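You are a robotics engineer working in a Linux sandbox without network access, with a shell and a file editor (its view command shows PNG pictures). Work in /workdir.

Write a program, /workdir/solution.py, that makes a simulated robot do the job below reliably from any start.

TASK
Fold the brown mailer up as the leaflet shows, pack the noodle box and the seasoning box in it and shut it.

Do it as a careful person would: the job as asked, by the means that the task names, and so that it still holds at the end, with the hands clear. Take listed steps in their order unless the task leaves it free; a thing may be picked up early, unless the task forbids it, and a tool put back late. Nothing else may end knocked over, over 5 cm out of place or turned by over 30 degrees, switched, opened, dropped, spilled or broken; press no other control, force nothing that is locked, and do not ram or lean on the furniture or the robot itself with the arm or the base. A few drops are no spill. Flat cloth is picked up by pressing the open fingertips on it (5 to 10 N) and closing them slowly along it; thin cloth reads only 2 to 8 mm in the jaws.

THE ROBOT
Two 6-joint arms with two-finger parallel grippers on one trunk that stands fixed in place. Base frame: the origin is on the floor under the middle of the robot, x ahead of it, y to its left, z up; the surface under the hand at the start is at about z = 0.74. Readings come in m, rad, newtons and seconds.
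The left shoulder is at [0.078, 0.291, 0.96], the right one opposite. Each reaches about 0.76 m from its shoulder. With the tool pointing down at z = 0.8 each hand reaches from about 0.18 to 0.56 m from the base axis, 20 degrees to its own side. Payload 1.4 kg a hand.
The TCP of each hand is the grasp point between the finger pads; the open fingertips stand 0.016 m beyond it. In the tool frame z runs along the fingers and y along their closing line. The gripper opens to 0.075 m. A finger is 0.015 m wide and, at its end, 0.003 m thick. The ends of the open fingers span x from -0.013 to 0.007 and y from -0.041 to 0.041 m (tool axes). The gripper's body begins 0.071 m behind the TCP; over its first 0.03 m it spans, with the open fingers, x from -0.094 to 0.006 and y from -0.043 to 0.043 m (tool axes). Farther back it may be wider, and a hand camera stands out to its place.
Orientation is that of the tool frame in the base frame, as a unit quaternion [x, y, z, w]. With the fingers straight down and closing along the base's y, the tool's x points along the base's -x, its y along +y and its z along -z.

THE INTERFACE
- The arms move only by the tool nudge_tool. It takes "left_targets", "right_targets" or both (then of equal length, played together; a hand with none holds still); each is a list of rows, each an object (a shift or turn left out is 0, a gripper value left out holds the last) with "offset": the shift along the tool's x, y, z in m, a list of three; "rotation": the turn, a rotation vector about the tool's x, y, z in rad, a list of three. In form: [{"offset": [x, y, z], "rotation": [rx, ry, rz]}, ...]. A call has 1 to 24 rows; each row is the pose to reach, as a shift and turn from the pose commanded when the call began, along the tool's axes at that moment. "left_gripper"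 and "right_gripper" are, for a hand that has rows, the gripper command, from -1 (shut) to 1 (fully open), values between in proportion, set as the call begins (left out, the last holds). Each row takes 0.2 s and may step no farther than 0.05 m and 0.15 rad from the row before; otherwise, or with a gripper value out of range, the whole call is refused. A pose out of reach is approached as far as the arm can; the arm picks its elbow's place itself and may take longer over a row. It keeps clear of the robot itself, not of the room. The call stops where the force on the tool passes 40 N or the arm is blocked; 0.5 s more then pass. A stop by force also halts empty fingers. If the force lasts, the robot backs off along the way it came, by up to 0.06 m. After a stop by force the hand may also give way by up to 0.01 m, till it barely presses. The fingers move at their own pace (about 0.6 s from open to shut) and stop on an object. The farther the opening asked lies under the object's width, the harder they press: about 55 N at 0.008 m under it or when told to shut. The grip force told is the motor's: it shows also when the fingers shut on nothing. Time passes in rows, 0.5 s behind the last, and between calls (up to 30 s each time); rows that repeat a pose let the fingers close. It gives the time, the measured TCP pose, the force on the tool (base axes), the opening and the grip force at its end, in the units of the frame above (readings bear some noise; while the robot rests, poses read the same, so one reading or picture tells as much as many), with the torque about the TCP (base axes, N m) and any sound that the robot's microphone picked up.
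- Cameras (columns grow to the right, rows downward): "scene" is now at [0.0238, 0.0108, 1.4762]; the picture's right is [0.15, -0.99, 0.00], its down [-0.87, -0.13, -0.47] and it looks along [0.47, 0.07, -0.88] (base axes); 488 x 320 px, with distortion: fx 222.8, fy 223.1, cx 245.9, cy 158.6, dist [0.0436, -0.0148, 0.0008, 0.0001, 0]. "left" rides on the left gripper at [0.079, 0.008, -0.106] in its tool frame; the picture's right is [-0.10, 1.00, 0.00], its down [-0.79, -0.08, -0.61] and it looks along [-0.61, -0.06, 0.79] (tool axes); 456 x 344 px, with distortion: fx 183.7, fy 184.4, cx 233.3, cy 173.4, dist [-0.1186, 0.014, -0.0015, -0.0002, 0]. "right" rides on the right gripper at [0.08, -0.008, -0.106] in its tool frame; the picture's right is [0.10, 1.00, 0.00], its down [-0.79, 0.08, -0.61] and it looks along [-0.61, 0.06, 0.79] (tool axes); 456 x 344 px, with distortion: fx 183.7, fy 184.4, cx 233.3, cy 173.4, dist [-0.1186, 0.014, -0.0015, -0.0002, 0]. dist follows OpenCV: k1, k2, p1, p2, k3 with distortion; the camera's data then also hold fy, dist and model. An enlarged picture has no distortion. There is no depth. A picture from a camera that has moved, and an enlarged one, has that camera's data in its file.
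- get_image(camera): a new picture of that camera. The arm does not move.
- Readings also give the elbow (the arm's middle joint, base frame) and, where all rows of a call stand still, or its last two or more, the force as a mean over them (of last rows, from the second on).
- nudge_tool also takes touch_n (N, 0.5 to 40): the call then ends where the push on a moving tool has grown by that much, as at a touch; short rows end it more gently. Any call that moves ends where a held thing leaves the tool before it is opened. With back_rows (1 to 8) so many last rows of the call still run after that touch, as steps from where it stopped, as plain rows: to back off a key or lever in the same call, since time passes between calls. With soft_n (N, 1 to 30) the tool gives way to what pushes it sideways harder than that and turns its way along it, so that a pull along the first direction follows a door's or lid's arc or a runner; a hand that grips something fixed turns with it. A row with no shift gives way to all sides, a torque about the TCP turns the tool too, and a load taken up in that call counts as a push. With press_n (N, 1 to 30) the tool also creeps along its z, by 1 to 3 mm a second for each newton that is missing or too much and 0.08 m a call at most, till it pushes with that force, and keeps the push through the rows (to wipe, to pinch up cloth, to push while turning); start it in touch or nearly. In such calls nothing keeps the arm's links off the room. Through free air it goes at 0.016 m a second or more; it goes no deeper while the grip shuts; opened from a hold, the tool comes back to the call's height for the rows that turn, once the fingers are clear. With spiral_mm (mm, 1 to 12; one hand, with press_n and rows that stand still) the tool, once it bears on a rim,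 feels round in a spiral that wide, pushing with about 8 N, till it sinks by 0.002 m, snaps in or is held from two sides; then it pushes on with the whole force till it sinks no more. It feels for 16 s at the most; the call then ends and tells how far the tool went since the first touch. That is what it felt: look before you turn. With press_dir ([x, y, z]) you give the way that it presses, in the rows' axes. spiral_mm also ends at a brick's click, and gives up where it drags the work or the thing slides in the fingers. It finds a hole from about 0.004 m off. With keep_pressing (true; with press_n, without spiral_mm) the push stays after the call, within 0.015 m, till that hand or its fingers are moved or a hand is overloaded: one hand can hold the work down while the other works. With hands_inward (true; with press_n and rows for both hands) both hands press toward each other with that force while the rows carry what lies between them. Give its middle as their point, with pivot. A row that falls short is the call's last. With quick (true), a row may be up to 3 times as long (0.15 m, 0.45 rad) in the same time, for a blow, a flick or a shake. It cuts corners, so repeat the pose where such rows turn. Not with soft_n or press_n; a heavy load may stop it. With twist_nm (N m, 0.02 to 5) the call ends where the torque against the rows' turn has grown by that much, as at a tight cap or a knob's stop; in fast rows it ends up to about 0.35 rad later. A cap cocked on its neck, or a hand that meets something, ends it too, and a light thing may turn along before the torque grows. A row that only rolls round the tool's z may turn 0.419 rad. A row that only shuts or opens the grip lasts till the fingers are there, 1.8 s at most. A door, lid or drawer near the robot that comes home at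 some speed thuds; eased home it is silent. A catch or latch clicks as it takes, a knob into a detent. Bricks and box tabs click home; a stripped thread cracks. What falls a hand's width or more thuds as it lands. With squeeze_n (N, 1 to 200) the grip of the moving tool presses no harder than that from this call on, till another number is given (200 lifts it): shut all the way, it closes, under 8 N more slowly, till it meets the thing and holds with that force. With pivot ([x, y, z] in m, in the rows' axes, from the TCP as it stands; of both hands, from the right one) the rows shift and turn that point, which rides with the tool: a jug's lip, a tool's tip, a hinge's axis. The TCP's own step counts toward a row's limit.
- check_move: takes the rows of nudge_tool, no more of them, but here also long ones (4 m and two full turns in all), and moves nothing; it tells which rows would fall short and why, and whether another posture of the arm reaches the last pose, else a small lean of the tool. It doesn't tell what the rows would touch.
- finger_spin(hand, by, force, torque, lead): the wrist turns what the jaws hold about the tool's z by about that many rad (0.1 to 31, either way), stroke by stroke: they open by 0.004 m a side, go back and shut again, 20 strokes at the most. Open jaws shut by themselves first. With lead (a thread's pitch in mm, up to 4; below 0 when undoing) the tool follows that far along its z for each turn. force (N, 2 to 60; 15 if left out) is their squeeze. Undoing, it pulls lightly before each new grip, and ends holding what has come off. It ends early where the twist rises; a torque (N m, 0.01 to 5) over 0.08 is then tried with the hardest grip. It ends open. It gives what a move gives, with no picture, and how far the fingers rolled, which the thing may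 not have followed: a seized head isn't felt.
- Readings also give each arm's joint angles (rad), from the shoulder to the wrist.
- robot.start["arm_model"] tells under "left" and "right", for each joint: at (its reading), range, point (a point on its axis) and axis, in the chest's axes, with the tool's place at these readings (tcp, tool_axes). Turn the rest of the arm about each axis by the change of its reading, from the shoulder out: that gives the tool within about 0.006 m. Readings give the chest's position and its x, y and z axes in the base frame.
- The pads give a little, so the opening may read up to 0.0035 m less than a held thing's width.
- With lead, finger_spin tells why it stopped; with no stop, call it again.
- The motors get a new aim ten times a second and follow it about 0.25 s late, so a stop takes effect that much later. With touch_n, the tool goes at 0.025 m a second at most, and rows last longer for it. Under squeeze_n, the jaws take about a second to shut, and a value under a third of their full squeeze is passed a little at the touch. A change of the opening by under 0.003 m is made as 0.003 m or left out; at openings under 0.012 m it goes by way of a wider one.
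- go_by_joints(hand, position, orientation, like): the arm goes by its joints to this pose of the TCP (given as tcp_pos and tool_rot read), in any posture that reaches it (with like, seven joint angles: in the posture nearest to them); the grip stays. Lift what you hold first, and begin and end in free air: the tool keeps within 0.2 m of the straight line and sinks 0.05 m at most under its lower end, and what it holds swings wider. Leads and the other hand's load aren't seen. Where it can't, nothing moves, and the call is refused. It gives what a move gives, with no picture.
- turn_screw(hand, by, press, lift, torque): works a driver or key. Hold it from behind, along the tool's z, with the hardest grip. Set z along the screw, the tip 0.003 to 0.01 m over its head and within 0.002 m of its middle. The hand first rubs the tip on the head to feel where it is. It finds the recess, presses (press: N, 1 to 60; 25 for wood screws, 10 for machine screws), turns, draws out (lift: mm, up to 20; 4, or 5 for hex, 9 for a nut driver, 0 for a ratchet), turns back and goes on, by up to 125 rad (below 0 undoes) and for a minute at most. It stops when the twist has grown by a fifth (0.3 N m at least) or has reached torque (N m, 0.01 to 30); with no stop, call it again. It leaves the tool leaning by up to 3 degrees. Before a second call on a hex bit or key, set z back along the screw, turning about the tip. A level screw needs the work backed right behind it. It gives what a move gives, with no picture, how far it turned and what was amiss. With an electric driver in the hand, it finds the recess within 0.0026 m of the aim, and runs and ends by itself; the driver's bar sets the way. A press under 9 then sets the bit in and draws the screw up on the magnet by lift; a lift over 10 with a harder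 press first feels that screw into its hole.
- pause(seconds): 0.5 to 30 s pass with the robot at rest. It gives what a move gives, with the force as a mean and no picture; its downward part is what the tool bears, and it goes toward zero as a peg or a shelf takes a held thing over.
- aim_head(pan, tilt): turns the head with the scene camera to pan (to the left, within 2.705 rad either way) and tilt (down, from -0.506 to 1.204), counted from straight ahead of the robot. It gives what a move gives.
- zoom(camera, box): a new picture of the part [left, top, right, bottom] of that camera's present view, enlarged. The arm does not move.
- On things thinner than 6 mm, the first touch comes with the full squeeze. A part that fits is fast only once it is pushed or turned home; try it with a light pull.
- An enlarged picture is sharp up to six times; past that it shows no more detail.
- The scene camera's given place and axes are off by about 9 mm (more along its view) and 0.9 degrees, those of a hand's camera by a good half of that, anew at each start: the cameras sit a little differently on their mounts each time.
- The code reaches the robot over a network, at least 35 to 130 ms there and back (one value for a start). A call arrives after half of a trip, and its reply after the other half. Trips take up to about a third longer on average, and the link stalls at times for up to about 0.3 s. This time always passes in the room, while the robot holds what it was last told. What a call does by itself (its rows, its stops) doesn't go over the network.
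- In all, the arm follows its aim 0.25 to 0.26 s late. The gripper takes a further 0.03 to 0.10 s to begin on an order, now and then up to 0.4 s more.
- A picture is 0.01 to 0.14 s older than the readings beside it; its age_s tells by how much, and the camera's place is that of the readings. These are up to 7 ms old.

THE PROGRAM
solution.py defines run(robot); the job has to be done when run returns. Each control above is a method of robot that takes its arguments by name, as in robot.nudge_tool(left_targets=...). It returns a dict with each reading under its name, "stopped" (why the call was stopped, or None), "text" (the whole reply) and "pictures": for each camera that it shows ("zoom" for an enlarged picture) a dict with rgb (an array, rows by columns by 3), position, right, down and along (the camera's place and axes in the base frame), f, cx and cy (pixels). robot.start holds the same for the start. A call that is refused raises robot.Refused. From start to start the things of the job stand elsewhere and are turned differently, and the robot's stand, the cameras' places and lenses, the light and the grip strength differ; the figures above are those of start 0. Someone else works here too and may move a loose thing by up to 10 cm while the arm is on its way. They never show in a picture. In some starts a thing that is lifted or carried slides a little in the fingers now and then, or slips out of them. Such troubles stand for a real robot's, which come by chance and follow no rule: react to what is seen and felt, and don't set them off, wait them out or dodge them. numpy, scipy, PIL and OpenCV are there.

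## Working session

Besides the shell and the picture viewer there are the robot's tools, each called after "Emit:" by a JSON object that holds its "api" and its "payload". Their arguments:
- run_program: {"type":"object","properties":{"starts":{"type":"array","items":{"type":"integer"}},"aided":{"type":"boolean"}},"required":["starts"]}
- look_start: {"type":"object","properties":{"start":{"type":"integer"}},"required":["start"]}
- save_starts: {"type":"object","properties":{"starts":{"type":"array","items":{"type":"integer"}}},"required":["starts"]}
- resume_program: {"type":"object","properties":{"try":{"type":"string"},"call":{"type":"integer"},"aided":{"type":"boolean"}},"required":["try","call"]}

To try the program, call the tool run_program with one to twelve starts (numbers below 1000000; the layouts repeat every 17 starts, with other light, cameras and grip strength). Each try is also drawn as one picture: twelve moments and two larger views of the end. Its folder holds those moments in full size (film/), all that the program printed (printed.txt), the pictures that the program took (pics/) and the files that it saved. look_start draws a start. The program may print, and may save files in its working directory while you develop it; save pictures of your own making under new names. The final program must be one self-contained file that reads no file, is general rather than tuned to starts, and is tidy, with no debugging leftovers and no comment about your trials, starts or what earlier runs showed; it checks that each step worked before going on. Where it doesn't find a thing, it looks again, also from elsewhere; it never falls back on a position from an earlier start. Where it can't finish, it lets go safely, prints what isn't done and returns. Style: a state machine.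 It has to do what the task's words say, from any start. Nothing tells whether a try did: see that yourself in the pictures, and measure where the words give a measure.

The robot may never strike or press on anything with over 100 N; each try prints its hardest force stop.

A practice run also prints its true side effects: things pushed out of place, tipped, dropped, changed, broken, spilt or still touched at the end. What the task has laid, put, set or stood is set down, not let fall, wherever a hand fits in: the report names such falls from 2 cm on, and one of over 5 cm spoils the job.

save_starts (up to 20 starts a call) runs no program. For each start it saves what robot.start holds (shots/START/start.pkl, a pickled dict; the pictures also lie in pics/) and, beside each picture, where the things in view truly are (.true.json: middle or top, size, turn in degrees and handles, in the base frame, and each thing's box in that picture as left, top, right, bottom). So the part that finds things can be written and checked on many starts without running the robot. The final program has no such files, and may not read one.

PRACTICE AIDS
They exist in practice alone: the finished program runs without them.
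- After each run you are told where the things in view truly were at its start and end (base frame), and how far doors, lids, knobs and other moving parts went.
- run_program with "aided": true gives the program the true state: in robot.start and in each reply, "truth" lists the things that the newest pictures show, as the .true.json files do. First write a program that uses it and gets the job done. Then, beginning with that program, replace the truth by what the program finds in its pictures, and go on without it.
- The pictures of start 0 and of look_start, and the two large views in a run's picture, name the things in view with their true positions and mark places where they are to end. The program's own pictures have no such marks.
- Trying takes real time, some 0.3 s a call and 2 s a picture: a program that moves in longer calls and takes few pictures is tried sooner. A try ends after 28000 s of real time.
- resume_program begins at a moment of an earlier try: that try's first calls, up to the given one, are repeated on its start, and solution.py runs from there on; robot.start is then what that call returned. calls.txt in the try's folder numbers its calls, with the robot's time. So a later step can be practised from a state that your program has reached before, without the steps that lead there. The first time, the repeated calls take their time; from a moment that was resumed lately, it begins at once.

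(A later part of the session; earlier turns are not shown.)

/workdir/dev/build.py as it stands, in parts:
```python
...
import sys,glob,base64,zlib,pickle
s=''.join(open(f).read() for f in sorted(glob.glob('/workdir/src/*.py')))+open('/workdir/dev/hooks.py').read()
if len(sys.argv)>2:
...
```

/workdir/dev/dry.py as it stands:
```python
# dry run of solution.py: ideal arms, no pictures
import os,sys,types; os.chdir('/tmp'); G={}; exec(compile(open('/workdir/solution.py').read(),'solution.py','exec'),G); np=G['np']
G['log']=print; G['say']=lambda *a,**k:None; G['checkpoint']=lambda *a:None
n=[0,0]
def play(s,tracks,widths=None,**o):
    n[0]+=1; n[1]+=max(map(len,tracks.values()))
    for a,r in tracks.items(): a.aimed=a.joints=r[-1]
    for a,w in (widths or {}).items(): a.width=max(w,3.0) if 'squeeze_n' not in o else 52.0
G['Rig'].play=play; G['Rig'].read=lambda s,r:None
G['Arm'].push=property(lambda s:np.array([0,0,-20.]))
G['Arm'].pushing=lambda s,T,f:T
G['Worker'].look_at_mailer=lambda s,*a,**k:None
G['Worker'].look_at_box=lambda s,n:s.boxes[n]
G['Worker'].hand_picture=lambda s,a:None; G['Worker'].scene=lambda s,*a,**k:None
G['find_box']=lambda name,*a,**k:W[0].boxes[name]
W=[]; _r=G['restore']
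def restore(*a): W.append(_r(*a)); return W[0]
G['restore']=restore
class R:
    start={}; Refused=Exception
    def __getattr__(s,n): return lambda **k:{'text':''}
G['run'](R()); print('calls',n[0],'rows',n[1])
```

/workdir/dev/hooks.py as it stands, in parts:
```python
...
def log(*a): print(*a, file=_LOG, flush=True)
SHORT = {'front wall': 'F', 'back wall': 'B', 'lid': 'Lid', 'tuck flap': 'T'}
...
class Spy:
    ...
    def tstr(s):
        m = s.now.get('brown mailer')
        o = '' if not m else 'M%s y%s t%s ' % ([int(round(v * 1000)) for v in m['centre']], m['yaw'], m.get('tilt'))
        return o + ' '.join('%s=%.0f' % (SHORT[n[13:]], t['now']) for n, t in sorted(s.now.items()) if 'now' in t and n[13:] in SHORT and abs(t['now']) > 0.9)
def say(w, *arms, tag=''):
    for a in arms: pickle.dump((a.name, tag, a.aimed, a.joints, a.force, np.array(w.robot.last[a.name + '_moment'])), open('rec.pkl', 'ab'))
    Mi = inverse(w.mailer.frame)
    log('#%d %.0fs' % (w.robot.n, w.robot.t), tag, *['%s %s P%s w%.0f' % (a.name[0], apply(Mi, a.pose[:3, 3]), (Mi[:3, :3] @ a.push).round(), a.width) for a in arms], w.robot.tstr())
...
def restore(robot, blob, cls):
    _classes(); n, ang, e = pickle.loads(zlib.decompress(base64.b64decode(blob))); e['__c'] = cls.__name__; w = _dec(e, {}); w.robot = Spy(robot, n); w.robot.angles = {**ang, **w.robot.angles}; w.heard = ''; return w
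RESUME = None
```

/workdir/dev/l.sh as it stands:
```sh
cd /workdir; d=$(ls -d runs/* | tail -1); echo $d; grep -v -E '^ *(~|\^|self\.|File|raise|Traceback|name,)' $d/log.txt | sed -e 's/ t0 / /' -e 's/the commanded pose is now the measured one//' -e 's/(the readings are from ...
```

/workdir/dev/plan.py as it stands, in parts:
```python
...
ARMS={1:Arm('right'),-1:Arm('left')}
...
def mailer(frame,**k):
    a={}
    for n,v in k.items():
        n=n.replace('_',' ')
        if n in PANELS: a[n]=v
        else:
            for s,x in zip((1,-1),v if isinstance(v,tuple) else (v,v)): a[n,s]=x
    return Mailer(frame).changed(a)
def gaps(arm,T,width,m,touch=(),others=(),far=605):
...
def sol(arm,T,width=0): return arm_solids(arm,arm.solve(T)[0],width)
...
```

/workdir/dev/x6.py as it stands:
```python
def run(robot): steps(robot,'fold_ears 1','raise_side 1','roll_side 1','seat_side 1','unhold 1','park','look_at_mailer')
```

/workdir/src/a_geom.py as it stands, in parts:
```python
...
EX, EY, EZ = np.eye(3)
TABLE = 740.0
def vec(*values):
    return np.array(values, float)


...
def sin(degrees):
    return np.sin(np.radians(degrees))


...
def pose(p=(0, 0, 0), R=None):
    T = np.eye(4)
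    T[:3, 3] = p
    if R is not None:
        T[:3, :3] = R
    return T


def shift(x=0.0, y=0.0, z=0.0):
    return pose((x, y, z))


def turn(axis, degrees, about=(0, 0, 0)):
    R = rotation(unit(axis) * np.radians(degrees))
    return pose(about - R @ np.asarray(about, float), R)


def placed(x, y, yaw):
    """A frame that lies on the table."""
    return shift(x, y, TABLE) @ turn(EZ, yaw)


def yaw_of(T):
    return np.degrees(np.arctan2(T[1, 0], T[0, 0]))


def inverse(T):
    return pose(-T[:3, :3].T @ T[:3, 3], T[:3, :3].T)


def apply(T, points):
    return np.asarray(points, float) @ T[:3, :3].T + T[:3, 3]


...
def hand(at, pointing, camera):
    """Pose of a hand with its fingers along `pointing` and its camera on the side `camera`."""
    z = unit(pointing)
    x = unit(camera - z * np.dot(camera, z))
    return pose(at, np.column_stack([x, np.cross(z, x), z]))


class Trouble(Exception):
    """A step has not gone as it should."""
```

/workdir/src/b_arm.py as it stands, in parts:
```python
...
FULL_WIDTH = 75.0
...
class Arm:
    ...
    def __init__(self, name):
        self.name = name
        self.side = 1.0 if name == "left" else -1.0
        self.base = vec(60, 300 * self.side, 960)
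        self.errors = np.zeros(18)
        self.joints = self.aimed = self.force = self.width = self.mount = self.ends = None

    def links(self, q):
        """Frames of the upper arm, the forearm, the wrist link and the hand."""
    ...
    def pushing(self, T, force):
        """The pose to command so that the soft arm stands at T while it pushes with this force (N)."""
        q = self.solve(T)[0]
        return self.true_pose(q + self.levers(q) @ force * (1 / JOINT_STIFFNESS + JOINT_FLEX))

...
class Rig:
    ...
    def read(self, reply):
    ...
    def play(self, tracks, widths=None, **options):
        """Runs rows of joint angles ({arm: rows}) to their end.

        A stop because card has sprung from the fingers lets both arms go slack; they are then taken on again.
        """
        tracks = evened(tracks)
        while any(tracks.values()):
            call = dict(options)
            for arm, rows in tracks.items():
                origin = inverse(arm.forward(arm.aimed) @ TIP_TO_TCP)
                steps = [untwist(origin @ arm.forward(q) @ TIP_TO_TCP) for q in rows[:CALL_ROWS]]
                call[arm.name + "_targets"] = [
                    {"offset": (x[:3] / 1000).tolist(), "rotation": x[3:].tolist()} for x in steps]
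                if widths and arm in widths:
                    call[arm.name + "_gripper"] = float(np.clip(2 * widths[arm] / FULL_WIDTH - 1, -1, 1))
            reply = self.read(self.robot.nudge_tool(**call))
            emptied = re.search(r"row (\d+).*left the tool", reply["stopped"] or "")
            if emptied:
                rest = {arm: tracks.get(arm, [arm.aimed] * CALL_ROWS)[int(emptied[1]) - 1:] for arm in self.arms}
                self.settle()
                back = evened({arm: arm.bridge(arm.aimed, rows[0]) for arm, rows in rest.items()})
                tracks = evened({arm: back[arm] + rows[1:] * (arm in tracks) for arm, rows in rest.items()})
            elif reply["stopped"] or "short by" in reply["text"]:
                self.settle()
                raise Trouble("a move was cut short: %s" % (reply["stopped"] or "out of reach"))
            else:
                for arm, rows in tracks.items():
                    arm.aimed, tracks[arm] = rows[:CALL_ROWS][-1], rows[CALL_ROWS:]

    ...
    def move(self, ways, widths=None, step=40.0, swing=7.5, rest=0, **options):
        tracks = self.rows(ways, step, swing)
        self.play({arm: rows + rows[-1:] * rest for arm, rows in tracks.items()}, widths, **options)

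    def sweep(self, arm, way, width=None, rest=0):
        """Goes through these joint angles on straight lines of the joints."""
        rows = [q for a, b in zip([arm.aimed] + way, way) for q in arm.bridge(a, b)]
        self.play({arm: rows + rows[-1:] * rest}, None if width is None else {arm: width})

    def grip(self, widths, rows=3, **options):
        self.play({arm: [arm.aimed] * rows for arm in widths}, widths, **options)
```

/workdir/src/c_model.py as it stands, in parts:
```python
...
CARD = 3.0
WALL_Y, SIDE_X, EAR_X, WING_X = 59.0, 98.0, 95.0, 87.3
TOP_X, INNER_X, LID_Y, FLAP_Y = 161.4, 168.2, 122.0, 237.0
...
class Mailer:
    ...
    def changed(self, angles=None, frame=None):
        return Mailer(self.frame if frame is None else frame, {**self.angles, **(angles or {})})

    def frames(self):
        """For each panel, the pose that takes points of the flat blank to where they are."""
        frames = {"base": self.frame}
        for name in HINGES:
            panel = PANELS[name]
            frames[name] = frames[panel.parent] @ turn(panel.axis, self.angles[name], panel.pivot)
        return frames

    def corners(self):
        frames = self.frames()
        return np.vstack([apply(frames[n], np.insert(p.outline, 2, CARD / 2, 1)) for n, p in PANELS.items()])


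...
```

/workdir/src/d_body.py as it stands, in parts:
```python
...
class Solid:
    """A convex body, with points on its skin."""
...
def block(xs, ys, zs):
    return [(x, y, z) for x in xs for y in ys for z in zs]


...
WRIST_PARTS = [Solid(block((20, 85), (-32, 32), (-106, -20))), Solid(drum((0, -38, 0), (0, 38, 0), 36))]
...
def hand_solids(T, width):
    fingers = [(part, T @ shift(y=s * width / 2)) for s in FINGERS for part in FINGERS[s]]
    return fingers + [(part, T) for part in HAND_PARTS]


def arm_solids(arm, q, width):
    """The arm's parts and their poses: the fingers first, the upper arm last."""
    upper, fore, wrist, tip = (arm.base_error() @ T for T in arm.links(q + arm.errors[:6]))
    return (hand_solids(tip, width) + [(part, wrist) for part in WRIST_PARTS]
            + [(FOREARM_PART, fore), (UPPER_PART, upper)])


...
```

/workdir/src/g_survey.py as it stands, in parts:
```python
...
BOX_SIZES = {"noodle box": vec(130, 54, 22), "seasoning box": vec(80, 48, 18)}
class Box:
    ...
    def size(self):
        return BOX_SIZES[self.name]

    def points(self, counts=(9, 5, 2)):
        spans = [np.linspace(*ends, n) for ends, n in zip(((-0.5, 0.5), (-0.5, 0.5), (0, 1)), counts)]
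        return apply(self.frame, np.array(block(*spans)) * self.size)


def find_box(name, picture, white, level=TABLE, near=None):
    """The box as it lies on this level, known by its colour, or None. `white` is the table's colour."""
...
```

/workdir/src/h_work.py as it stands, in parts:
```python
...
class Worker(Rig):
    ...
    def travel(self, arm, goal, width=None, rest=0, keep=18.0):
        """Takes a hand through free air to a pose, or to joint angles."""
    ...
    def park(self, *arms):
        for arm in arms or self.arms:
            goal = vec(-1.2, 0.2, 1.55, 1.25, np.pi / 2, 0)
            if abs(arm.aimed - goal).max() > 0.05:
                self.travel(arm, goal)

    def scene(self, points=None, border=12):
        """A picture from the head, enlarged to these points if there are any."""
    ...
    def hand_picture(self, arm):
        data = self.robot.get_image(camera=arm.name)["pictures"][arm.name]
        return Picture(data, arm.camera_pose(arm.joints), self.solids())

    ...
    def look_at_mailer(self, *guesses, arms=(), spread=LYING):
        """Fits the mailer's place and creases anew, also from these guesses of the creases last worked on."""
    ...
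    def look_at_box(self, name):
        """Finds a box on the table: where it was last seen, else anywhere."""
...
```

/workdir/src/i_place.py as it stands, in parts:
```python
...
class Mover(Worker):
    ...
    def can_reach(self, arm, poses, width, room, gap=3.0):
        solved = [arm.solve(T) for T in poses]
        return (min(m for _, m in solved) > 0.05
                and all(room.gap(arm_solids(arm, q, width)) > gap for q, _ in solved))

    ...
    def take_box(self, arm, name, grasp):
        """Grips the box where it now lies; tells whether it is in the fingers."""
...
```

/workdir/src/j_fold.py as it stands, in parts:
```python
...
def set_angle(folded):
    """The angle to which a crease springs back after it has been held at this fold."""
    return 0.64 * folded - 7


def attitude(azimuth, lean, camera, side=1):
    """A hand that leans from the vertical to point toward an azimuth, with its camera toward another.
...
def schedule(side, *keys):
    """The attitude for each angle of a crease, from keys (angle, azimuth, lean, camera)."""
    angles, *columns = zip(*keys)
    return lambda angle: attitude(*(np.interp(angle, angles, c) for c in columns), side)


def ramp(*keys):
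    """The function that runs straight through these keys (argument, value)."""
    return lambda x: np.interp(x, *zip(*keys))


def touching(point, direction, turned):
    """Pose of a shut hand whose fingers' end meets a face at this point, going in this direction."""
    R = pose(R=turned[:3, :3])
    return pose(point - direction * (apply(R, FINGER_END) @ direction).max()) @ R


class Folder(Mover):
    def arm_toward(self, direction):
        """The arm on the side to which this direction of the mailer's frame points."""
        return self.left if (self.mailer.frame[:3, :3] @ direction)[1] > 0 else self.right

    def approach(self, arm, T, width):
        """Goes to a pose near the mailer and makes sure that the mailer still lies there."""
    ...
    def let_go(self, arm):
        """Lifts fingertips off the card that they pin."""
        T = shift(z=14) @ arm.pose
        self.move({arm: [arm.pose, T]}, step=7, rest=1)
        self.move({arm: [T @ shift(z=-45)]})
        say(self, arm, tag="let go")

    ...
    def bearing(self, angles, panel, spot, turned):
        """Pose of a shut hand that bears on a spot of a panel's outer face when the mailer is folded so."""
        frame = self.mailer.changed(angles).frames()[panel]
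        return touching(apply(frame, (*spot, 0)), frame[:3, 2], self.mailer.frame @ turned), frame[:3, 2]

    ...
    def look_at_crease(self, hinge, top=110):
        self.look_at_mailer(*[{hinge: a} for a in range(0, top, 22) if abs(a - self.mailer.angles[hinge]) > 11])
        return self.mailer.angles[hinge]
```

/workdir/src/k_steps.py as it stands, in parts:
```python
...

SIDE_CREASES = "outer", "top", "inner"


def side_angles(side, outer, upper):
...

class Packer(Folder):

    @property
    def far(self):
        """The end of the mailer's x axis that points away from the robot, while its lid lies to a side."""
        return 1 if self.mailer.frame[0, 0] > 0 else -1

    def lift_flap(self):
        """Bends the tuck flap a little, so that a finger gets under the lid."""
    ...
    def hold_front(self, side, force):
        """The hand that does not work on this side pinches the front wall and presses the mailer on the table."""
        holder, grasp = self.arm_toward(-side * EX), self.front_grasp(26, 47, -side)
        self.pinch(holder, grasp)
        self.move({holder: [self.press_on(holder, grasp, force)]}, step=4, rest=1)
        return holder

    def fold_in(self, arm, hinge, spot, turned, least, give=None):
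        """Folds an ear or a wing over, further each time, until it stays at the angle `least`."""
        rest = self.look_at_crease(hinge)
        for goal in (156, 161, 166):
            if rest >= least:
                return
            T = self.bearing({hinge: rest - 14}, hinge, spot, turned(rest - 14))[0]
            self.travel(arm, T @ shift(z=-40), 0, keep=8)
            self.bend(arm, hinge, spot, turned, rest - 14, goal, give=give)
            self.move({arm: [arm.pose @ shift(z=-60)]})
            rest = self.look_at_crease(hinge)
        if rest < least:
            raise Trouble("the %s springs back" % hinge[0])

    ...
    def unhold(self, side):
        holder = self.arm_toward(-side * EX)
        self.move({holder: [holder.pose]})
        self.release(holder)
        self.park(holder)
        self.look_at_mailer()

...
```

```bash
cd /workdir && cat > /tmp/p3.py <<'E'
exec(open('/workdir/dev/plan.py').read())
import itertools
def mk(M,lid,flap): return mailer(M,front=90,back=90,flap=flap,lid=lid,front_ear=90,back_ear=90,outer=90,top=90,inner=90,wing=90)
def poseB(M,m,R,W,edge,s,x=0):
    F=m.frames()['flap']; R=pose(R=(M@R)[:3,:3]); down=R[:3,1]*-np.sign(R[2,1])
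    if edge: T=pose(apply(F,(x,293.6,1.5))+14*R[:3,2]-4.5*down)@R
    else: T=touching(apply(F,(x,237+43,0)),F[:3,2],R)
    return pose(-down*W/2)@T,down
for X0,yaw in ((395,-90),(420,-90),(400,-70)):
  M=placed(X0,0,yaw); s=1; arm=ARMS[s]
  print('==',X0,yaw)
  for lid,flap,edge,leans in ((0,24,1,(70,80)),(10,70,1,(70,80)),(14,95,0,(60,70)),(20,112,0,(45,55)),(50,114,0,(40,50)),(70,106,0,(40,50))):
    m=mk(M,lid,flap)
    for lean in leans:
      o=''
      for az,dc in itertools.product((95,115,135),(90,-90)):
        T,down=poseB(M,m,attitude(az,lean,az+dc,s),45,edge,s)
        g=gaps(arm,T,45,m,touch=['flap','lid']); o+=' %d%+d:%3.0f/%3.0f/%3.0f'%(az,np.sign(dc),g[0],g[1],g[3])
      print(lid,flap,lean,o)
E
python3 /tmp/p3.py
```

```text
== 395 -90
0 24 70  95+1: 11/ 40/ 40 95-1: 41/ 40/ 65 115+1: 24/ 41/ 40 115-1: 38/ 49/ 57 135+1: 34/ 41/ 41 135-1: 28/ 63/ 40
0 24 80  95+1: 19/ 40/ 41 95-1: 36/ 41/ 50 115+1: 26/ 41/ 40 115-1: 33/ 44/ 42 135+1: 31/ 40/ 40 135-1: 28/ 59/ 40
10 70 70  95+1:  6/ 42/ 41 95-1: 35/ 40/ 48 115+1: 21/ 40/ 41 115-1: 39/ 44/ 42 135+1: 31/ 31/ 40 135-1: 30/ 55/ 41
10 70 80  95+1: 16/ 40/ 43 95-1: 29/ 41/ 46 115+1: 22/ 37/ 42 115-1: 29/ 41/ 42 135+1: 24/ 24/ 41 135-1: 23/ 45/ 42
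14 95 60  95+1: -1/ 40/ 45 95-1: 41/ 41/ 47 115+1: 19/ 37/ 40 115-1: 43/ 45/ 42 135+1: 34/ 25/ 42 135-1: 31/ 50/ 43
14 95 70  95+1:  5/ 40/ 40 95-1: 34/ 41/ 43 115+1: 21/ 31/ 41 115-1: 35/ 43/ 47 135+1: 27/ 19/ 40 135-1: 26/ 42/ 41
20 112 45  95+1: -7/ 41/ 41 95-1: 53/ 40/ 51 115+1: 16/ 36/ 41 115-1: 51/ 40/ 55 135+1: 35/ 23/ 43 135-1: 32/ 40/ 46
20 112 55  95+1: -4/ 40/ 56 95-1: 45/ 40/ 58 115+1: 17/ 31/ 41 115-1: 45/ 41/ 46 135+1: 34/ 17/ 45 135-1: 31/ 40/ 51
50 114 40  95+1:-11/ 30/ 49 95-1: 56/ 30/ 57 115+1: 12/ 25/ 42 115-1: 52/ 26/ 64 135+1: 33/ 11/ 40 135-1: 35/ 27/ 55
50 114 50  95+1:-10/ 32/ 64 95-1: 47/ 32/ 61 115+1: 13/ 26/ 42 115-1: 43/ 27/ 50 135+1: 32/ 10/ 43 135-1: 33/ 26/ 44
70 106 40  95+1:-13/ -1/ 42 95-1: 55/  0/ 42 115+1: 11/ -2/ 42 115-1: 48/  1/ 43 135+1: 32/ -0/ 41 135-1: 37/  2/ 41
70 106 50  95+1:-12/ -1/ 33 95-1: 46/  0/ 33 115+1: 12/ -2/ 41 115-1: 40/  1/ 33 135+1: 28/ -1/ 35 135-1: 30/  1/ 33
== 420 -90
0 24 70  95+1: 12/ 40/ 40 95-1: 43/ 40/ 44 115+1: 24/ 41/ 46 115-1: 37/ 49/ 44 135+1: 34/ 41/ 41 135-1: 27/ 63/ 42
0 24 80  95+1: 20/ 40/ 40 95-1: 39/ 41/ 41 115+1: 26/ 41/ 41 115-1: 33/ 44/ 41 135+1: 31/ 40/ 40 135-1: 27/ 59/ 44
10 70 70  95+1:  9/ 42/ 41 95-1: 38/ 40/ 57 115+1: 22/ 40/ 41 115-1: 39/ 44/ 41 135+1: 33/ 31/ 44 135-1: 29/ 55/ 44
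10 70 80  95+1: 17/ 40/ 40 95-1: 33/ 41/ 58 115+1: 25/ 37/ 42 115-1: 30/ 41/ 42 135+1: 26/ 24/ 41 135-1: 25/ 45/ 40
14 95 60  95+1:  2/ 40/ 40 95-1: 44/ 41/ 68 115+1: 20/ 37/ 41 115-1: 44/ 45/ 58 135+1: 35/ 25/ 40 135-1: 29/ 50/ 43
14 95 70  95+1:  8/ 40/ 46 95-1: 37/ 41/ 57 115+1: 22/ 31/ 43 115-1: 38/ 43/ 42 135+1: 32/ 19/ 41 135-1: 29/ 42/ 41
20 112 45  95+1: -4/ 41/ 41 95-1: 55/ 40/ 40 115+1: 18/ 36/ 45 115-1: 48/ 40/ 42 135+1: 37/ 23/ 42 135-1: 29/ 40/ 41
20 112 55  95+1: -1/ 40/ 42 95-1: 47/ 40/ 52 115+1: 19/ 31/ 40 115-1: 46/ 41/ 70 135+1: 36/ 17/ 42 135-1: 29/ 40/ 41
50 114 40  95+1: -8/ 30/ 40 95-1: 57/ 30/ 42 115+1: 15/ 25/ 40 115-1: 52/ 26/ 44 135+1: 35/ 11/ 42 135-1: 33/ 27/ 42
50 114 50  95+1: -6/ 32/ 43 95-1: 49/ 32/ 48 115+1: 16/ 26/ 42 115-1: 46/ 27/ 70 135+1: 34/ 10/ 43 135-1: 32/ 26/ 43
70 106 40  95+1: -9/ -1/ 40 95-1: 57/  0/ 40 115+1: 14/ -2/ 50 115-1: 51/  1/ 41 135+1: 34/ -0/ 47 135-1: 34/  2/ 40
70 106 50  95+1: -8/ -1/ 42 95-1: 48/  0/ 40 115+1: 15/ -2/ 49 115-1: 43/  1/ 37 135+1: 33/ -1/ 41 135-1: 33/  1/ 42
== 400 -70
0 24 70  95+1: 23/ 40/ 40 95-1: 38/ 40/ 60 115+1: 33/ 41/ 40 115-1: 28/ 49/ 40 135+1: 44/ 41/ 41 135-1: 17/ 63/ 43
0 24 80  95+1: 25/ 40/ 45 95-1: 33/ 41/ 45 115+1: 31/ 41/ 42 115-1: 28/ 44/ 40 135+1: 37/ 40/ 42 135-1: 22/ 59/ 40
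10 70 70  95+1: 22/ 42/ 41 95-1: 38/ 40/ 46 115+1: 32/ 40/ 43 115-1: 30/ 44/ 42 135+1: 41/ 31/ 40 135-1: 18/ 55/ 41
10 70 80  95+1: 22/ 40/ 43 95-1: 29/ 41/ 44 115+1: 24/ 37/ 42 115-1: 23/ 41/ 42 135+1: 32/ 24/ 40 135-1: 23/ 45/ 40
14 95 60  95+1: 19/ 40/ 40 95-1: 43/ 41/ 44 115+1: 34/ 37/ 41 115-1: 30/ 45/ 49 135+1: 47/ 25/ 40 135-1: 14/ 50/ 40
14 95 70  95+1: 22/ 40/ 41 95-1: 35/ 41/ 42 115+1: 28/ 31/ 41 115-1: 26/ 43/ 41 135+1: 39/ 19/ 41 135-1: 18/ 42/ 41
20 112 45  95+1: 17/ 41/ 40 95-1: 50/ 40/ 60 115+1: 36/ 36/ 42 115-1: 31/ 40/ 52 135+1: 55/ 23/ 40 135-1: 11/ 40/ 42
20 112 55  95+1: 18/ 40/ 46 95-1: 45/ 40/ 53 115+1: 35/ 31/ 42 115-1: 30/ 41/ 42 135+1: 48/ 17/ 40 135-1: 13/ 40/ 42
50 114 40  95+1: 15/ 30/ 41 95-1: 50/ 30/ 70 115+1: 35/ 25/ 41 115-1: 33/ 26/ 40 135+1: 50/ 11/ 41 135-1: 12/ 27/ 44
50 114 50  95+1: 16/ 32/ 41 95-1: 40/ 32/ 57 115+1: 32/ 26/ 43 115-1: 32/ 27/ 40 135+1: 41/ 10/ 44 135-1: 13/ 26/ 42
70 106 40  95+1: 14/ -1/ 47 95-1: 45/  0/ 42 115+1: 35/ -2/ 42 115-1: 34/  1/ 46 135+1: 45/ -0/ 40 135-1: 13/  2/ 40
70 106 50  95+1: 15/ -1/ 45 95-1: 36/  0/ 33 115+1: 27/ -2/ 41 115-1: 27/  1/ 37 135+1: 36/ -1/ 40 135-1: 14/  1/ 44
```

```bash
cd /workdir && cat > /tmp/p4.py <<'E'
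exec(open('/workdir/dev/plan.py').read())
from scipy.optimize import differential_evolution
def mk(M,lid,flap): return mailer(M,front=90,back=90,flap=flap,lid=lid,front_ear=90,back_ear=90,outer=90,top=90,inner=90,wing=90)
s=-1; arm=ARMS[s]
def ev(v,M,x,detail=False):
    m=mk(M,0,24); R=M@attitude(*v,s)
    T=touching(apply(M,(x*s,60.5,4)),-M[:3,1],R)
    g=gaps(arm,T,0,m,touch=['back','base'],far=585)
    return g if detail else -min(g[0],g[1],g[2]+10,g[3],25)
for X0 in (385,400):
 for x in (0,30):
  M=placed(X0,0,-90)
  r=differential_evolution(ev,[(170,290),(10,70),(0,360)],args=(M,x),maxiter=16,popsize=12,seed=0,polish=False)
  print(X0,x,r.x.round(),ev(r.x,M,x,True))
E
python3 /tmp/p4.py
```

```text
385 0 [174.  24. 270.] [40.27 -3.11 -2.23  2.03 99.  ]
385 30 [178.  44. 273.] [47.78 -2.89 -0.79 -2.17 99.  ]
400 0 [171.  29. 270.] [42.49 -6.84 -5.41 -6.82 99.  ]
400 30 [175.  65. 271.] [29.03 -4.89 -4.68 -4.57 99.  ]
```

```bash
cd /workdir && python3 - <<'E'
s=open('/tmp/p4.py').read()
s=s[:s.index('for X0 in')].replace('far=585','far=FAR')+'''
for FAR in (610,640):
 for X0,x in ((370,0),(370,30),(390,30),(390,50)):
  M=placed(X0,0,-90)
  r=differential_evolution(ev,[(170,290),(10,70),(0,360)],args=(M,x),maxiter=16,popsize=12,seed=0,polish=False)
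  print(FAR,X0,x,r.x.round(),ev(r.x,M,x,True))
'''
exec(s)
E
grep -h -E '^[0-9.]+ -?[0-9.]+ -?[0-9.]+ [0-9.]+ [0-9]+$' runs/0[12]*/log.txt | sort -u | head -20
```

```text
610 370 0 [225.  35. 196.] [16.16 -2.4  -0.51 -2.42 99.  ]
610 370 30 [190.  51. 271.] [36.99  9.98  4.08 10.38 99.  ]
610 390 30 [184.  48. 271.] [41.52  4.52  2.5   4.73 99.  ]
610 390 50 [185.  43. 272.] [46.22  4.15  2.58  4.81 99.  ]
640 370 0 [225.  39. 212.] [ 3.72  3.56  6.46  2.17 99.  ]
640 370 30 [203.  50. 289.] [18.17 13.51  7.33 13.38 99.  ]
640 390 30 [195.  49. 275.] [24.24 11.73  5.2  12.84 99.  ]
640 390 50 [196.  46. 277.] [22.83 11.33  5.17 12.08 99.  ]
205.0 -685.0 690.0 685.0 11
225.0 -550.0 745.0 615.0 9
225.0 -590.0 745.0 675.0 11
230.0 -550.0 745.0 615.0 9
240.0 -585.0 745.0 690.0 11
285.0 -745.0 630.0 800.0 10
295.0 -735.0 635.0 800.0 9
295.0 -735.0 640.0 800.0 9
310.0 -545.0 745.0 840.0 8
335.0 -585.0 745.0 825.0 8
```

```bash
cd /workdir && python3 - <<'E'
p='src/b_arm.py'; s=open(p).read()
s=s.replace("""        self.joints = self.aimed = self.force = self.width = self.mount = self.ends = None
""","""        self.joints = self.aimed = self.force = self.width = self.mount = self.ends = None
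        self.load = []
""")
s=s.replace("""            if emptied:
""","""            if emptied and not any(arm.load for arm in self.arms):
""")
s=s.replace("""    def sweep(self""","""    def steer(self, arm, way, lead=(0, 0, 0), **options):
        \"\"\"Goes through (pose, force) pairs and makes up for what the soft arm falls short of the last.

        `lead` is added to the commands; it is returned as it has grown.
        \"\"\"
        lead = vec(*lead)
        self.move({arm: [pose(lead) @ arm.pushing(T, force) for T, force in way]}, rest=1, **options)
        for _ in range(2):
            miss = way[-1][0][:3, 3] - arm.pose[:3, 3]
            if np.linalg.norm(miss) < 2 or np.linalg.norm(arm.push) > 16:
                break
            lead += 0.8 * miss.clip(-8, 8)
            self.move({arm: [pose(lead) @ arm.pushing(*way[-1])]}, rest=1)
        return lead

    def sweep(self""")
open(p,'w').write(s)
p='src/d_body.py'; s=open(p).read()
s=s.replace("return (hand_solids(tip, width) + [(part, wrist) for part in WRIST_PARTS]\n","return (hand_solids(tip, width) + [(part, tip) for part in arm.load] + [(part, wrist) for part in WRIST_PARTS]\n")
open(p,'w').write(s)
p='dev/hooks.py'; s=open(p).read()
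s=s.replace("w.heard = ''; return w","w.heard = ''; [setattr(a, 'load', []) for a in w.arms]; return w")
s=s.replace("""        return o + ' '.join(""","""        o += ''.join('%s%s y%.0f t%s ' % (n[0].upper(), [int(round(v * 1000)) for v in t['centre']], t['yaw'], t.get('tilt')) for n, t in s.now.items() if n.endswith(' box') and abs(t['centre'][1]) < 0.2)
        return o + ' '.join(""")
s=s.replace("""if 'now' in t and n[13:] in SHORT and abs(t['now']) > 0.9)""","""if 'now' in t and n[13:] in SHORT and abs(t['now']) > 1.5 and (n[13:] in ('lid', 'tuck flap') or 'wing' in n or abs(t['now'] - 90) > 2.5))""")
open(p,'w').write(s)
E
cat > src/l_shut.py <<'E'

    def pack(self, name):
        """Sets a box into the mailer: the noodle box on the base, the seasoning box on the noodle box."""
        box = self.look_at_box(name)
        arm = self.left if box.frame[1, 3] > 0 else self.right
        room = self.room(arm, but=[name])
        grasps = [g for g in self.grasps(box.frame)[:2]
                  if self.can_reach(arm, [box.frame @ g, shift(z=45) @ box.frame @ g], FULL_WIDTH, room, gap=-3)]
        if not grasps or not self.take_box(arm, name, grasps[0]):
            raise Trouble("the %s is not in the fingers" % name)
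        grasp = grasps[0]
        del self.boxes[name]
        arm.load = [Solid(apply(inverse(box.frame @ grasp), box.points((2, 2, 2))))]
        self.move({arm: [shift(z=25) @ box.frame @ grasp]}, step=15)
        spot = vec(0, 13, CARD)
        if name == "seasoning box":
            spot = apply(inverse(self.mailer.frame) @ self.boxes["noodle box"].frame, BOX_SIZES["noodle box"][2] * EZ)
        tipped = turn(EX, 14, (0, -box.size[1] / 2, 0))

        def over(height):
            return self.mailer.frame @ shift(*spot[:2], height) @ tipped @ hand(grasp[:3, 3], -EZ, -arm.side * EX)

        self.travel(arm, shift(x=-15) @ over(85), keep=12)
        self.look_at_mailer()
        lead = self.steer(arm, [(over(76), 0 * EZ)], step=15)
        say(self, arm, tag="over")
        lead = self.steer(arm, [(over(spot[2] + 8), 0 * EZ)], lead, step=15)
        say(self, arm, tag="low")
        self.move({arm: [pose(lead) @ over(spot[2] - 3)]}, step=4, rest=1)
        say(self, arm, tag="down")
        arm.load = []
        self.grip({arm: box.size[1] + 4})
        self.grip({arm: box.size[1] + 12})
        say(self, arm, tag="opened")
        self.move({arm: [over(spot[2]) @ shift(z=-25), over(spot[2] + 10) @ shift(z=-60)]}, step=15)
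        self.park(arm)
        self.look_at_mailer()
        seen = find_box(name, self.scene(apply(self.mailer.frame, block((-90, 90), (-58, 58), (0, 50)))), self.white,
                        TABLE + spot[2])
        log("packed", seen and (inverse(self.mailer.frame) @ seen.frame)[:3, 3], seen and yaw_of(seen.frame), self.robot.tstr())
        if seen is None:
            raise Trouble("the %s is not to be seen in the mailer" % name)
        self.boxes[name] = seen

    def pack_noodles(self):
        self.pack("noodle box")

    def pack_seasoning(self):
        self.pack("seasoning box")

    def fold_wing(self, side):
        worker = self.arm_toward(side * EX)
        self.hold_front(side, 14)
        turned = schedule(side, (0, 182, 55, 340), (45, 165, 60, 285), (110, 125, 62, 268), (150, 116, 66, 267))
        self.fold_in(worker, ("wing", side), (125 * side, 166), turned, 86, ramp((-14, 0), (15, 9), (90, 0), (150, -8)), 150)
        self.park(worker)
        self.unhold(side)

    def on_flap(self, lid, flap, lean, depth):
        """A hand that bears on the tuck flap with its lower finger, `depth` from the crease, and the force that it takes.

        Without a depth the finger's flank lies on the flap's edge.
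        """
        frames = self.mailer.changed({"lid": lid, "flap": flap}).frames()
        R = pose(R=self.mailer.frame[:3, :3]) @ attitude(92, lean, 2)
        up = R[:3, 1] * np.sign(R[2, 1])
        if depth:
            tip = apply(frames["flap"], (TUCK_X, FLAP_Y + depth, 0)) - frames["flap"][:3, 2] * max(0, -3 * up @ frames["flap"][:3, 2])
        else:
            tip = apply(frames["flap"], (TUCK_X, 293.6, CARD / 2)) + 14 * R[:3, 2] + 4.5 * up
        force = -frames["lid"][:3, 1] * min(flap - 20, 25) * 8 / ((depth or 56) * sin(flap))
        return pose(tip + TUCK_WIDTH / 2 * up) @ R, force

    def block_back(self):
        turned = self.mailer.frame @ attitude(195, 49, 275, -1)
        back = self.mailer.frame[:3, 1]
        T = touching(apply(self.mailer.frame, (TUCK_X, WALL_Y + CARD / 2, 3)), -back, turned)
        self.approach(self.left, pose(22 * back + 35 * EZ) @ T, 0)
        T = touching(apply(self.mailer.frame, (TUCK_X, WALL_Y + CARD / 2, 3)), -back, turned)
        lead = self.steer(self.left, [(pose(12 * back + 8 * EZ) @ T, 0 * EZ), (pose(5 * EZ - back) @ T, -back)], step=10)
        self.move({self.left: [pose(lead) @ self.left.pushing(pose(-back - 1 * EZ) @ T, -10 * EZ - back)]}, step=5, rest=1)
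        say(self, self.left, tag="block")
        self.look_at_mailer()

    def fold_flap(self):
        arm, flap = self.right, self.mailer.angles["flap"]
        T = self.on_flap(0, flap, 78, 0)[0]
        self.travel(arm, shift(z=25) @ T, TUCK_WIDTH, keep=12)
        lead = self.steer(arm, [(shift(z=7) @ T, 0 * EZ)], step=8)
        say(self, arm, tag="above")
        for keys in (((0, flap, 78, 0), (2, 35, 78, 0), (4, 45, 78, 0)), ((6, 58, 78, 0), (8, 70, 76, 0)),
                     ((10, 82, 72, 0), (12, 95, 66, 42)), ((15, 105, 56, 40), (20, 113, 45, 38))):
            lead = self.steer(arm, [self.on_flap(*key) for key in keys], lead, step=8, swing=4)
            say(self, arm, tag="flap %s lead %s" % (keys[-1][:2], lead.round()))
        self.lead = lead

    def tuck(self):
        arm, lead = self.right, self.lead
        for keys in (((28, 114, 42, 37), (36, 114, 42, 36)), ((44, 114, 42, 36), (52, 114, 42, 36)), ((60, 114, 42, 36), (68, 112, 42, 36))):
            lead = self.steer(arm, [self.on_flap(*key) for key in keys], lead, step=8, swing=4)
            say(self, arm, tag="tuck %s lead %s" % (keys[-1][:2], lead.round()))
        self.scene(self.mailer.corners())
        self.hand_picture(arm)
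        self.lead = lead

    def on_lid(self, lid, width):
        """A hand of this opening whose upper fingertip bears on the lid near its front, and the force that it takes."""
        frame = self.mailer.changed({"lid": lid}).frames()["lid"]
        R = pose(R=self.mailer.frame[:3, :3]) @ attitude(92, 42, 2)
        up = R[:3, 1] * np.sign(R[2, 1])
        return pose(apply(frame, (TUCK_X, FLAP_Y - 24, 0)) - width / 2 * up) @ R, 4 * frame[:3, 2]

    def press_lid(self):
        arm = self.right
        for width in (48, 58, 68):
            self.move({arm: [pose(self.lead) @ arm.pushing(*self.on_lid(69, width))]}, {arm: width}, step=3)
        say(self, arm, tag="opened")
        for lid in (78, 89):
            self.steer(arm, [self.on_lid(lid, 68)], step=6)
            say(self, arm, tag="lid %d" % lid)
        T = self.on_lid(90, 68)[0]
        self.move({arm: [arm.pushing(T, -10 * EZ)]}, rest=1)
        self.read(self.robot.pause(seconds=20))
        say(self, arm, tag="pressed")
        self.move({arm: [T, shift(z=20) @ T, shift(z=40) @ T @ shift(z=-40)]}, step=8)
        say(self, arm, tag="off")
        self.mailer = self.mailer.changed({"lid": 88, "flap": 92})
        self.let_go(self.left)
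        self.park()
        self.read(self.robot.pause(seconds=10))
        self.look_at_crease("lid")
E
python3 - <<'E'
p='/workdir/src/k_steps.py'; s=open(p).read()
s=s.replace('SIDE_CREASES = "outer", "top", "inner"\n','SIDE_CREASES = "outer", "top", "inner"\nTUCK_X, TUCK_WIDTH = -40.0, 39.0\n')
s=s.replace("least, give=None):","least, give=None, first=156):").replace("for goal in (156, 161, 166):","for goal in (first, first + 5, first + 10):")
open(p,'w').write(s)
E
echo "def run(robot): steps(robot,'pack_noodles','pack_seasoning','fold_wing 1','fold_wing -1',fix={(e,s):90 for e in ('front ear','back ear') for s in (1,-1)})" > dev/x6.py; python3 dev/build.py x6 runs/051_start0/ck_look_at_mailer.pkl; sed -i "s/^G\['Worker'\].look_at_mailer=.*/def _look(s,*a,**k): pass\nG['Worker'].look_at_mailer=_look/; s/^G\['find_box'\]=.*/G['find_box']=lambda name,*a,**k:W[0].boxes.get(name) or G['Box'](name,W[0].mailer.frame@G['shift'](0,13,3))/" dev/dry.py; python3 dev/dry.py
```

```text
resume at call 423
-- pack_noodles
box by hand [0. 0.] 0.0
packed [ 0. 13.  3.] -84.05509492357247 
-- pack_seasoning
box by hand [0. 0.] 0.0
packed [ 0. 13.  3.] -84.05509492357247 
-- fold_wing 1
-- fold_wing -1
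calls 62 rows 476
```

Emit:
{"api": "resume_program", "payload": {"try": "051_start0", "call": 423, "aided": true}}

```text
start 0: the program ran to its end; ended at 1127 s after 87 calls; force stops 0; side effects: kit box front is still touched; picture: runs/052_start0/film.png
truly, at the start (base frame, m): brown mailer middle [0.408, -0.043, 0.741], turned -27.0 degrees; noodle box middle [0.5, 0.472, 0.751], turned 47.0 degrees; brown mailer inside top [0.41, -0.039, 0.743], turned -27.0 degrees; seasoning box middle [0.326, -0.277, 0.749], turned 115.0 degrees; brown mailer front wall middle [0.367, -0.123, 0.741], turned to 0.0 degrees (shut 90.0, open 0.0); brown mailer left front ear middle [0.26, -0.066, 0.741], turned to -0.0 degrees (shut 90.0, open 0.0); brown mailer left outer wall middle [0.293, 0.017, 0.741], turned to -0.0 degrees (shut 90.0, open 0.0); brown mailer left back ear middle [0.342, 0.092, 0.741], turned to 0.0 degrees (shut 90.0, open 0.0); brown mailer left lid wing middle [0.393, 0.168, 0.741], turned to 0.0 degrees (shut 90.0, open 0.0); brown mailer left wall top middle [0.262, 0.033, 0.741], turned to -0.0 degrees (shut 90.0, open 0.0); brown mailer left inner wall middle [0.231, 0.049, 0.741], turned to -0.0 degrees (shut 90.0, open 0.0); brown mailer right front ear middle [0.475, -0.178, 0.741], turned to -0.0 degrees (shut 90.0, open 0.0); brown mailer back wall middle [0.45, 0.038, 0.741], turned to -0.0 degrees (shut 90.0, open 0.0); brown mailer right outer wall middle [0.524, -0.103, 0.741], turned to -0.0 degrees (shut 90.0, open 0.0); brown mailer lid middle [0.491, 0.117, 0.741], turned to -0.0 degrees (shut 90.0, open 0.0); brown mailer right wall top middle [0.554, -0.119, 0.741], turned to 0.0 degrees (shut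 90.0, open 0.0)
truly, at the end (base frame, m): brown mailer middle [0.378, -0.01, 0.742], turned -84.0 degrees; noodle box middle [0.389, -0.013, 0.754], turned -84.0 degrees; brown mailer inside top [0.382, -0.01, 0.743], turned -84.0 degrees; seasoning box middle [0.387, -0.013, 0.774], turned -84.0 degrees; brown mailer front wall middle [0.319, -0.017, 0.773], turned to 89.7 degrees (shut 90.0, open 0.0); brown mailer right lid wing middle [0.436, -0.109, 0.863], turned to 40.5 degrees (shut 90.0, open 0.0); brown mailer left inner wall middle [0.368, 0.081, 0.773], turned to 88.5 degrees (shut 90.0, open 0.0); brown mailer left wall top middle [0.368, 0.084, 0.804], turned to 90.8 degrees (shut 90.0, open 0.0); brown mailer left outer wall middle [0.368, 0.088, 0.773], turned to 89.6 degrees (shut 90.0, open 0.0); brown mailer right wall top middle [0.388, -0.105, 0.805], turned to 88.9 degrees (shut 90.0, open 0.0); brown mailer back wall middle [0.437, -0.004, 0.773], turned to 89.2 degrees (shut 90.0, open 0.0); brown mailer right outer wall middle [0.389, -0.108, 0.773], turned to 89.6 degrees (shut 90.0, open 0.0); brown mailer right inner wall middle [0.388, -0.101, 0.774], turned to 90.5 degrees (shut 90.0, open 0.0); brown mailer lid middle [0.44, -0.004, 0.862], turned to -1.5 degrees (shut 90.0, open 0.0); brown mailer left lid wing middle [0.428, 0.106, 0.863], turned to 0.9 degrees (shut 90.0, open 0.0); brown mailer tuck flap middle [0.433, -0.004, 0.945], turned to 22.0 degrees (shut 90.0, open 0.0)
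truly, parts that move: brown mailer front wall turns from 90 (shut) to 0 (open) degrees: 0 at the start, 0 to 90.9 on the way, 89.7 at the end; brown mailer left front ear turns from 90 (shut) to 0 (open) degrees: -0 at the start, -0 to -0 on the way, -0 at the end; brown mailer left outer wall turns from 90 (shut) to 0 (open) degrees: -0 at the start, -0 to 89.6 on the way, 89.6 at the end; brown mailer left back ear turns from 90 (shut) to 0 (open) degrees: 0 at the start, 0 to 0 on the way, 0 at the end; brown mailer left lid wing turns from 90 (shut) to 0 (open) degrees: 0 at the start, 0 to 1.2 on the way, 0.9 at the end; brown mailer left wall top turns from 90 (shut) to 0 (open) degrees: -0 at the start, -0 to 91.1 on the way, 90.8 at the end; brown mailer left inner wall turns from 90 (shut) to 0 (open) degrees: -0 at the start, -0 to 88.5 on the way, 88.5 at the end; brown mailer right front ear turns from 90 (shut) to 0 (open) degrees: -0 at the start, -0 to 163.1 on the way, 89.5 at the end
```

```bash
cd /workdir && bash dev/l.sh | tail -70
```

```text
runs/052_start0
-- pack_noodles
box by hand [3.1 0.5] 0.09107837465026591
 look#433 0.89 n153 off[3 -2] -0.1 Ro=93/90 Lo=86/90 Lt=88/91
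#435 980s over l [1.4 12.1 86.5] P[0 -0 2] w54 M[377, -10, 741] y-84.0 N[386, -15, 830] y-84 t13 T=22
#436 982s low l [-0.9 10.5 23.4] P[1 1 -0] w54 M[377, -10, 741] y-84.0 N[386, -13, 764] y-84 t13 
#437 983s down l [-1.8 10.8 19 ] P[1 2 -5] w54 M[377, -10, 741] y-84.0 N[386, -13, 760] y-84 t13 
#439 986s opened l [0.5 13.6 13.9] P[1 -0 1] w66 M[376, -10, 741] y-84.0 N[387, -13, 754] y-84 t0 
 look#443 0.83 n280 off[2 1] 0.1 Lt=88/91
packed [4 11.1 3 ] 95.72741489094177 M[376, -10, 741] y-84.0 N[387, -13, 754] y-84 t0 
== checkpoint pack_noodles call 444 t 994 M[376, -10, 741] y-84.0 N[387, -13, 754] y-84 t0 
-- pack_seasoning
box by hand [0.9 0.7] 0.47192243567101855
 look#453 0.84 n156 off[3 -2] 0.2 Ro=92/90 Lo=86/90 Lt=88/91
#455 1011s over r [3.1 9.4 87.6] P[1 2 -3] w46 M[376, -10, 741] y-84.0 N[387, -13, 754] y-84 t0 S[383, -14, 832] y-84 t13 T=22
#456 1012s low r [3.1 9.5 44.4] P[1 2 -3] w46 M[376, -10, 741] y-84.0 N[387, -13, 754] y-84 t0 S[383, -14, 789] y-84 t14 
#457 1014s down r [1.8 10.7 35.4] P[1 3 -5] w46 M[376, -10, 741] y-84.0 N[388, -13, 754] y-84 t0 S[384, -12, 780] y-83 t14 Lid=-2
#459 1017s opened r [2.2 11.2 32.7] P[1 1 -1] w60 M[377, -10, 741] y-84.0 N[388, -13, 754] y-84 t0 S[385, -13, 774] y-84 t0 Lid=-2
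 look#463 0.86 n287 off[2 1] -0.4 Lt=88/91
packed [3.4 8 25 ] 95.5671124674218 M[377, -10, 741] y-84.0 N[388, -13, 754] y-84 t0 S[385, -13, 774] y-84 t0 
== checkpoint pack_seasoning call 464 t 1027 M[377, -10, 741] y-84.0 N[388, -13, 754] y-84 t0 S[385, -13, 774] y-84 t0 
-- fold_wing 1
 look#466 0.87 n222 off[2 1] -0.3 Rt=86/89 Lt=88/91
#468 1037s pinch l [-27.9 -58.9 38.3] P[-0 -0 1] w3 M[377, -10, 741] y-84.0 N[389, -13, 754] y-85 t0 S[386, -13, 774] y-84 t0 T=22
 look#470 0.88 n200 off[3 1] -0.3 Rt=86/89 Rw=0/0 Lt=88/91
#478 1057s bend ('wing', 1) 150 short 4.1 r [49.2 34.4 105.6] P[0 6 -1] w0 M[378, -10, 741] y-84.0 N[389, -13, 754] y-84 t0 S[386, -13, 774] y-84 t0 B=85 Lid=-11 Rw=119
#479 1058s bend ('wing', 1) 150 short -0.5 r [47.9 39.2 107.2] P[-4 10 -4] w0 M[378, -10, 741] y-84.0 N[389, -13, 754] y-84 t0 S[386, -13, 774] y-84 t0 B=84 Lid=-14 Rw=120
#480 1068s held r [47.6 39.7 107.2] P[-1 6 -1] w0 M[378, -10, 741] y-84.0 N[389, -13, 754] y-84 t0 S[386, -13, 774] y-84 t0 B=84 Lid=-14 Rw=121
 look#483 0.85 n191 off[3 0] 0.0 Rt=86/89 Rw=59/57 Lt=88/91
#492 1084s bend ('wing', 1) 155 short 0.8 r [54.1 44.7 110.7] P[-2 5 -1] w0 M[378, -10, 741] y-84.0 N[389, -13, 754] y-84 t0 S[387, -13, 774] y-84 t0 Lid=-5 Rw=44
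#493 1095s held r [53.9 45.4 111.2] P[-3 5 -2] w0 M[378, -10, 741] y-84.0 N[389, -13, 754] y-84 t0 S[387, -13, 774] y-84 t0 Lid=-5 Rw=44 T=22
 look#496 0.88 n196 off[3 0] 0.1 Rt=85/89 Rw=42/42 Lt=88/91
#506 1113s bend ('wing', 1) 160 short -1.3 r [52.5 50 113.2] P[-7 11 -7] w0 M[378, -10, 741] y-84.0 N[389, -13, 754] y-84 t0 S[387, -13, 774] y-84 t0 Lid=-2 Rw=32 T=22
#507 1124s held r [52.3 50.5 113.4] P[-7 11 -7] w0 M[378, -10, 741] y-84.0 N[389, -13, 754] y-84 t0 S[387, -13, 774] y-84 t0 Lid=-2 Rw=32 T=22
 look#510 0.89 n197 off[3 0] 0.2 Rt=85/89 Rw=41/40 Lt=88/91
<run_path>.Trouble: the wing springs back
```

```bash
cd /workdir && python3 - <<'E'
p='src/l_shut.py'; s=open(p).read()
old=s[s.index("    def fold_wing"):s.index("    def on_flap")]
new='''    def fold_wing(self, side):
        """One finger pushes a wing round while the other gets behind the lid; then the jaws close on both."""
        worker, hinge = self.arm_toward(side * EX), ("wing", side)
        self.hold_front(side, 14)
        give = ramp((-14, 0), (15, 9), (90, 0))

        def at(angle, width):
            T, normal = self.bearing({hinge: angle, "lid": give(angle)}, hinge, (side * (WING_X + 34), 172), attitude(180, 70, 0, side))
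            return pose((width / 2 + 1.5) * self.mailer.frame[:3, 1]) @ T, normal * np.interp(angle, (0, 30, 100, 125), (0, 3, 3, 0))

        rest, goal = self.look_at_crease(hinge), 152
        for _ in range(3):
            if rest >= 86:
                break
            self.travel(worker, at(rest - 14, 52)[0] @ shift(z=-40), 52, keep=8)
            lead = self.steer(worker, [at(a, 52) for a in np.linspace(rest - 14, 103, 12)], step=12)
            say(self, worker, tag="round")
            for angle in (113, 125, 138, goal):
                width = 34 * sin(angle) + CARD + max(0, 130 - angle) / 2
                lead = self.steer(worker, [at(angle, width)], lead, widths={worker: width}, step=6)
                say(self, worker, tag="wing %d w%.0f" % (angle, width))
            self.read(self.robot.pause(seconds=10))
            say(self, worker, tag="held")
            self.move({worker: [at(120, 52)[0], at(100, 52)[0], at(75, 52)[0], at(75, 52)[0] @ shift(z=-50)]}, {worker: 52}, step=12)
            self.mailer = self.mailer.changed({hinge: set_angle(goal)})
            rest = self.look_at_crease(hinge)
            goal += min(90 - rest, 8)
        self.park(worker)
        self.unhold(side)

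'''
s=s.replace(old,new); open(p,'w').write(s)
p='src/k_steps.py'; s=open(p).read()
s=s.replace("least, give=None, first=156):","least, give=None):").replace("for goal in (first, first + 5, first + 10):","for goal in (156, 161, 166):")
open(p,'w').write(s)
E
cat > /tmp/p2.py <<'E'
exec(open('/workdir/dev/plan.py').read())
s=1; arm=ARMS[s]; oth=ARMS[-s]
for X0 in (365,400):
  M=placed(X0,0,-90)
  def mk(w,lid): return mailer(M,front=90,back=90,flap=24,lid=lid,front_ear=90,back_ear=90,outer=90,top=90,inner=90,wing=(w,0))
  m0=mk(0,0); wall=inverse(M)@m0.frames()['front']
  H=M@pose(apply(wall,(-26*s,-98,1.5)))@attitude(180,47,0,-s); O=sol(oth,H,3)
  for v in ((180,70,0),(180,62,180),(172,70,0)):
    o=[]
    for w,lid,W in ((-14,0,52),(20,9,52),(103,0,52),(125,0,33),(152,0,19)):
      m=mk(w,lid); F=m.frames()['wing',s]
      T=pose((W/2+1.5)*M[:3,1])@touching(apply(F,(121.3,172,0)),F[:3,2],M@attitude(*v,s))
      o.append(gaps(arm,T,W,m,touch=[('wing',s),'lid'],others=[O],far=585)[:4].round())
    print(X0,v,*o)
E
python3 /tmp/p2.py
```

```text
Traceback (most recent call last):
  File "/tmp/p2.py", line 1, in <module>
    exec(open('/workdir/dev/plan.py').read())
    ~~~~^^^^^^^^^^^^^^^^^^^^^^^^^^^^^^^^^^^^^
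  File "<string>", line 1, in <module>
  File "<string>", line 2, in <module>
  File "/workdir/src/l_shut.py", line 2
    def pack(self, name):
IndentationError: unexpected indent
```

```bash
cd /workdir && sed -i 's/^class Packer(Folder):/class Builder(Folder):/' src/k_steps.py && python3 - <<'E'
p='/workdir/src/k_steps.py'; s=open(p).read()
s=s.replace('TUCK_X, TUCK_WIDTH = -40.0, 39.0\n',''); open(p,'w').write(s)
p='/workdir/src/l_shut.py'; s=open(p).read()
s='''

# ---------------------------------------------------------------- packing and shutting

TUCK_X, TUCK_WIDTH = -40.0, 39.0


class Packer(Builder):
'''+s; open(p,'w').write(s)
p='/workdir/src/b_arm.py'; s=open(p).read()
E
python3 /tmp/p2.py
```

```text
365 (180, 70, 0) [18. 41. -3. 30.] [18. 40.  7. 40.] [20. 24. 16. 40.] [21. 12.  3. 41.] [22.  1. -0. 43.]
365 (180, 62, 180) [26. 40. -2. 35.] [26. 40.  7. 41.] [17. 38. 19. 42.] [12. 34.  3. 41.] [ 9. 30. -0. 43.]
365 (172, 70, 0) [21. 31. -2. 40.] [21. 33. -2. 41.] [25. 19.  5. 40.] [27.  9. -3. 41.] [28.  5. -3. 40.]
400 (180, 70, 0) [18. 41. -3. -5.] [18. 40.  7. 23.] [20. 24. 16. 38.] [20. 12.  3. 41.] [21.  1. -0. 40.]
400 (180, 62, 180) [26. 40. -2. -0.] [26. 40.  7. 28.] [18. 38. 19. 41.] [14. 34.  3. 40.] [10. 30. -0. 42.]
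400 (172, 70, 0) [21. 31. -2. 31.] [21. 33. -2. 41.] [25. 19.  5. 44.] [26.  9. -3. 41.] [27.  5. -3. 40.]
```

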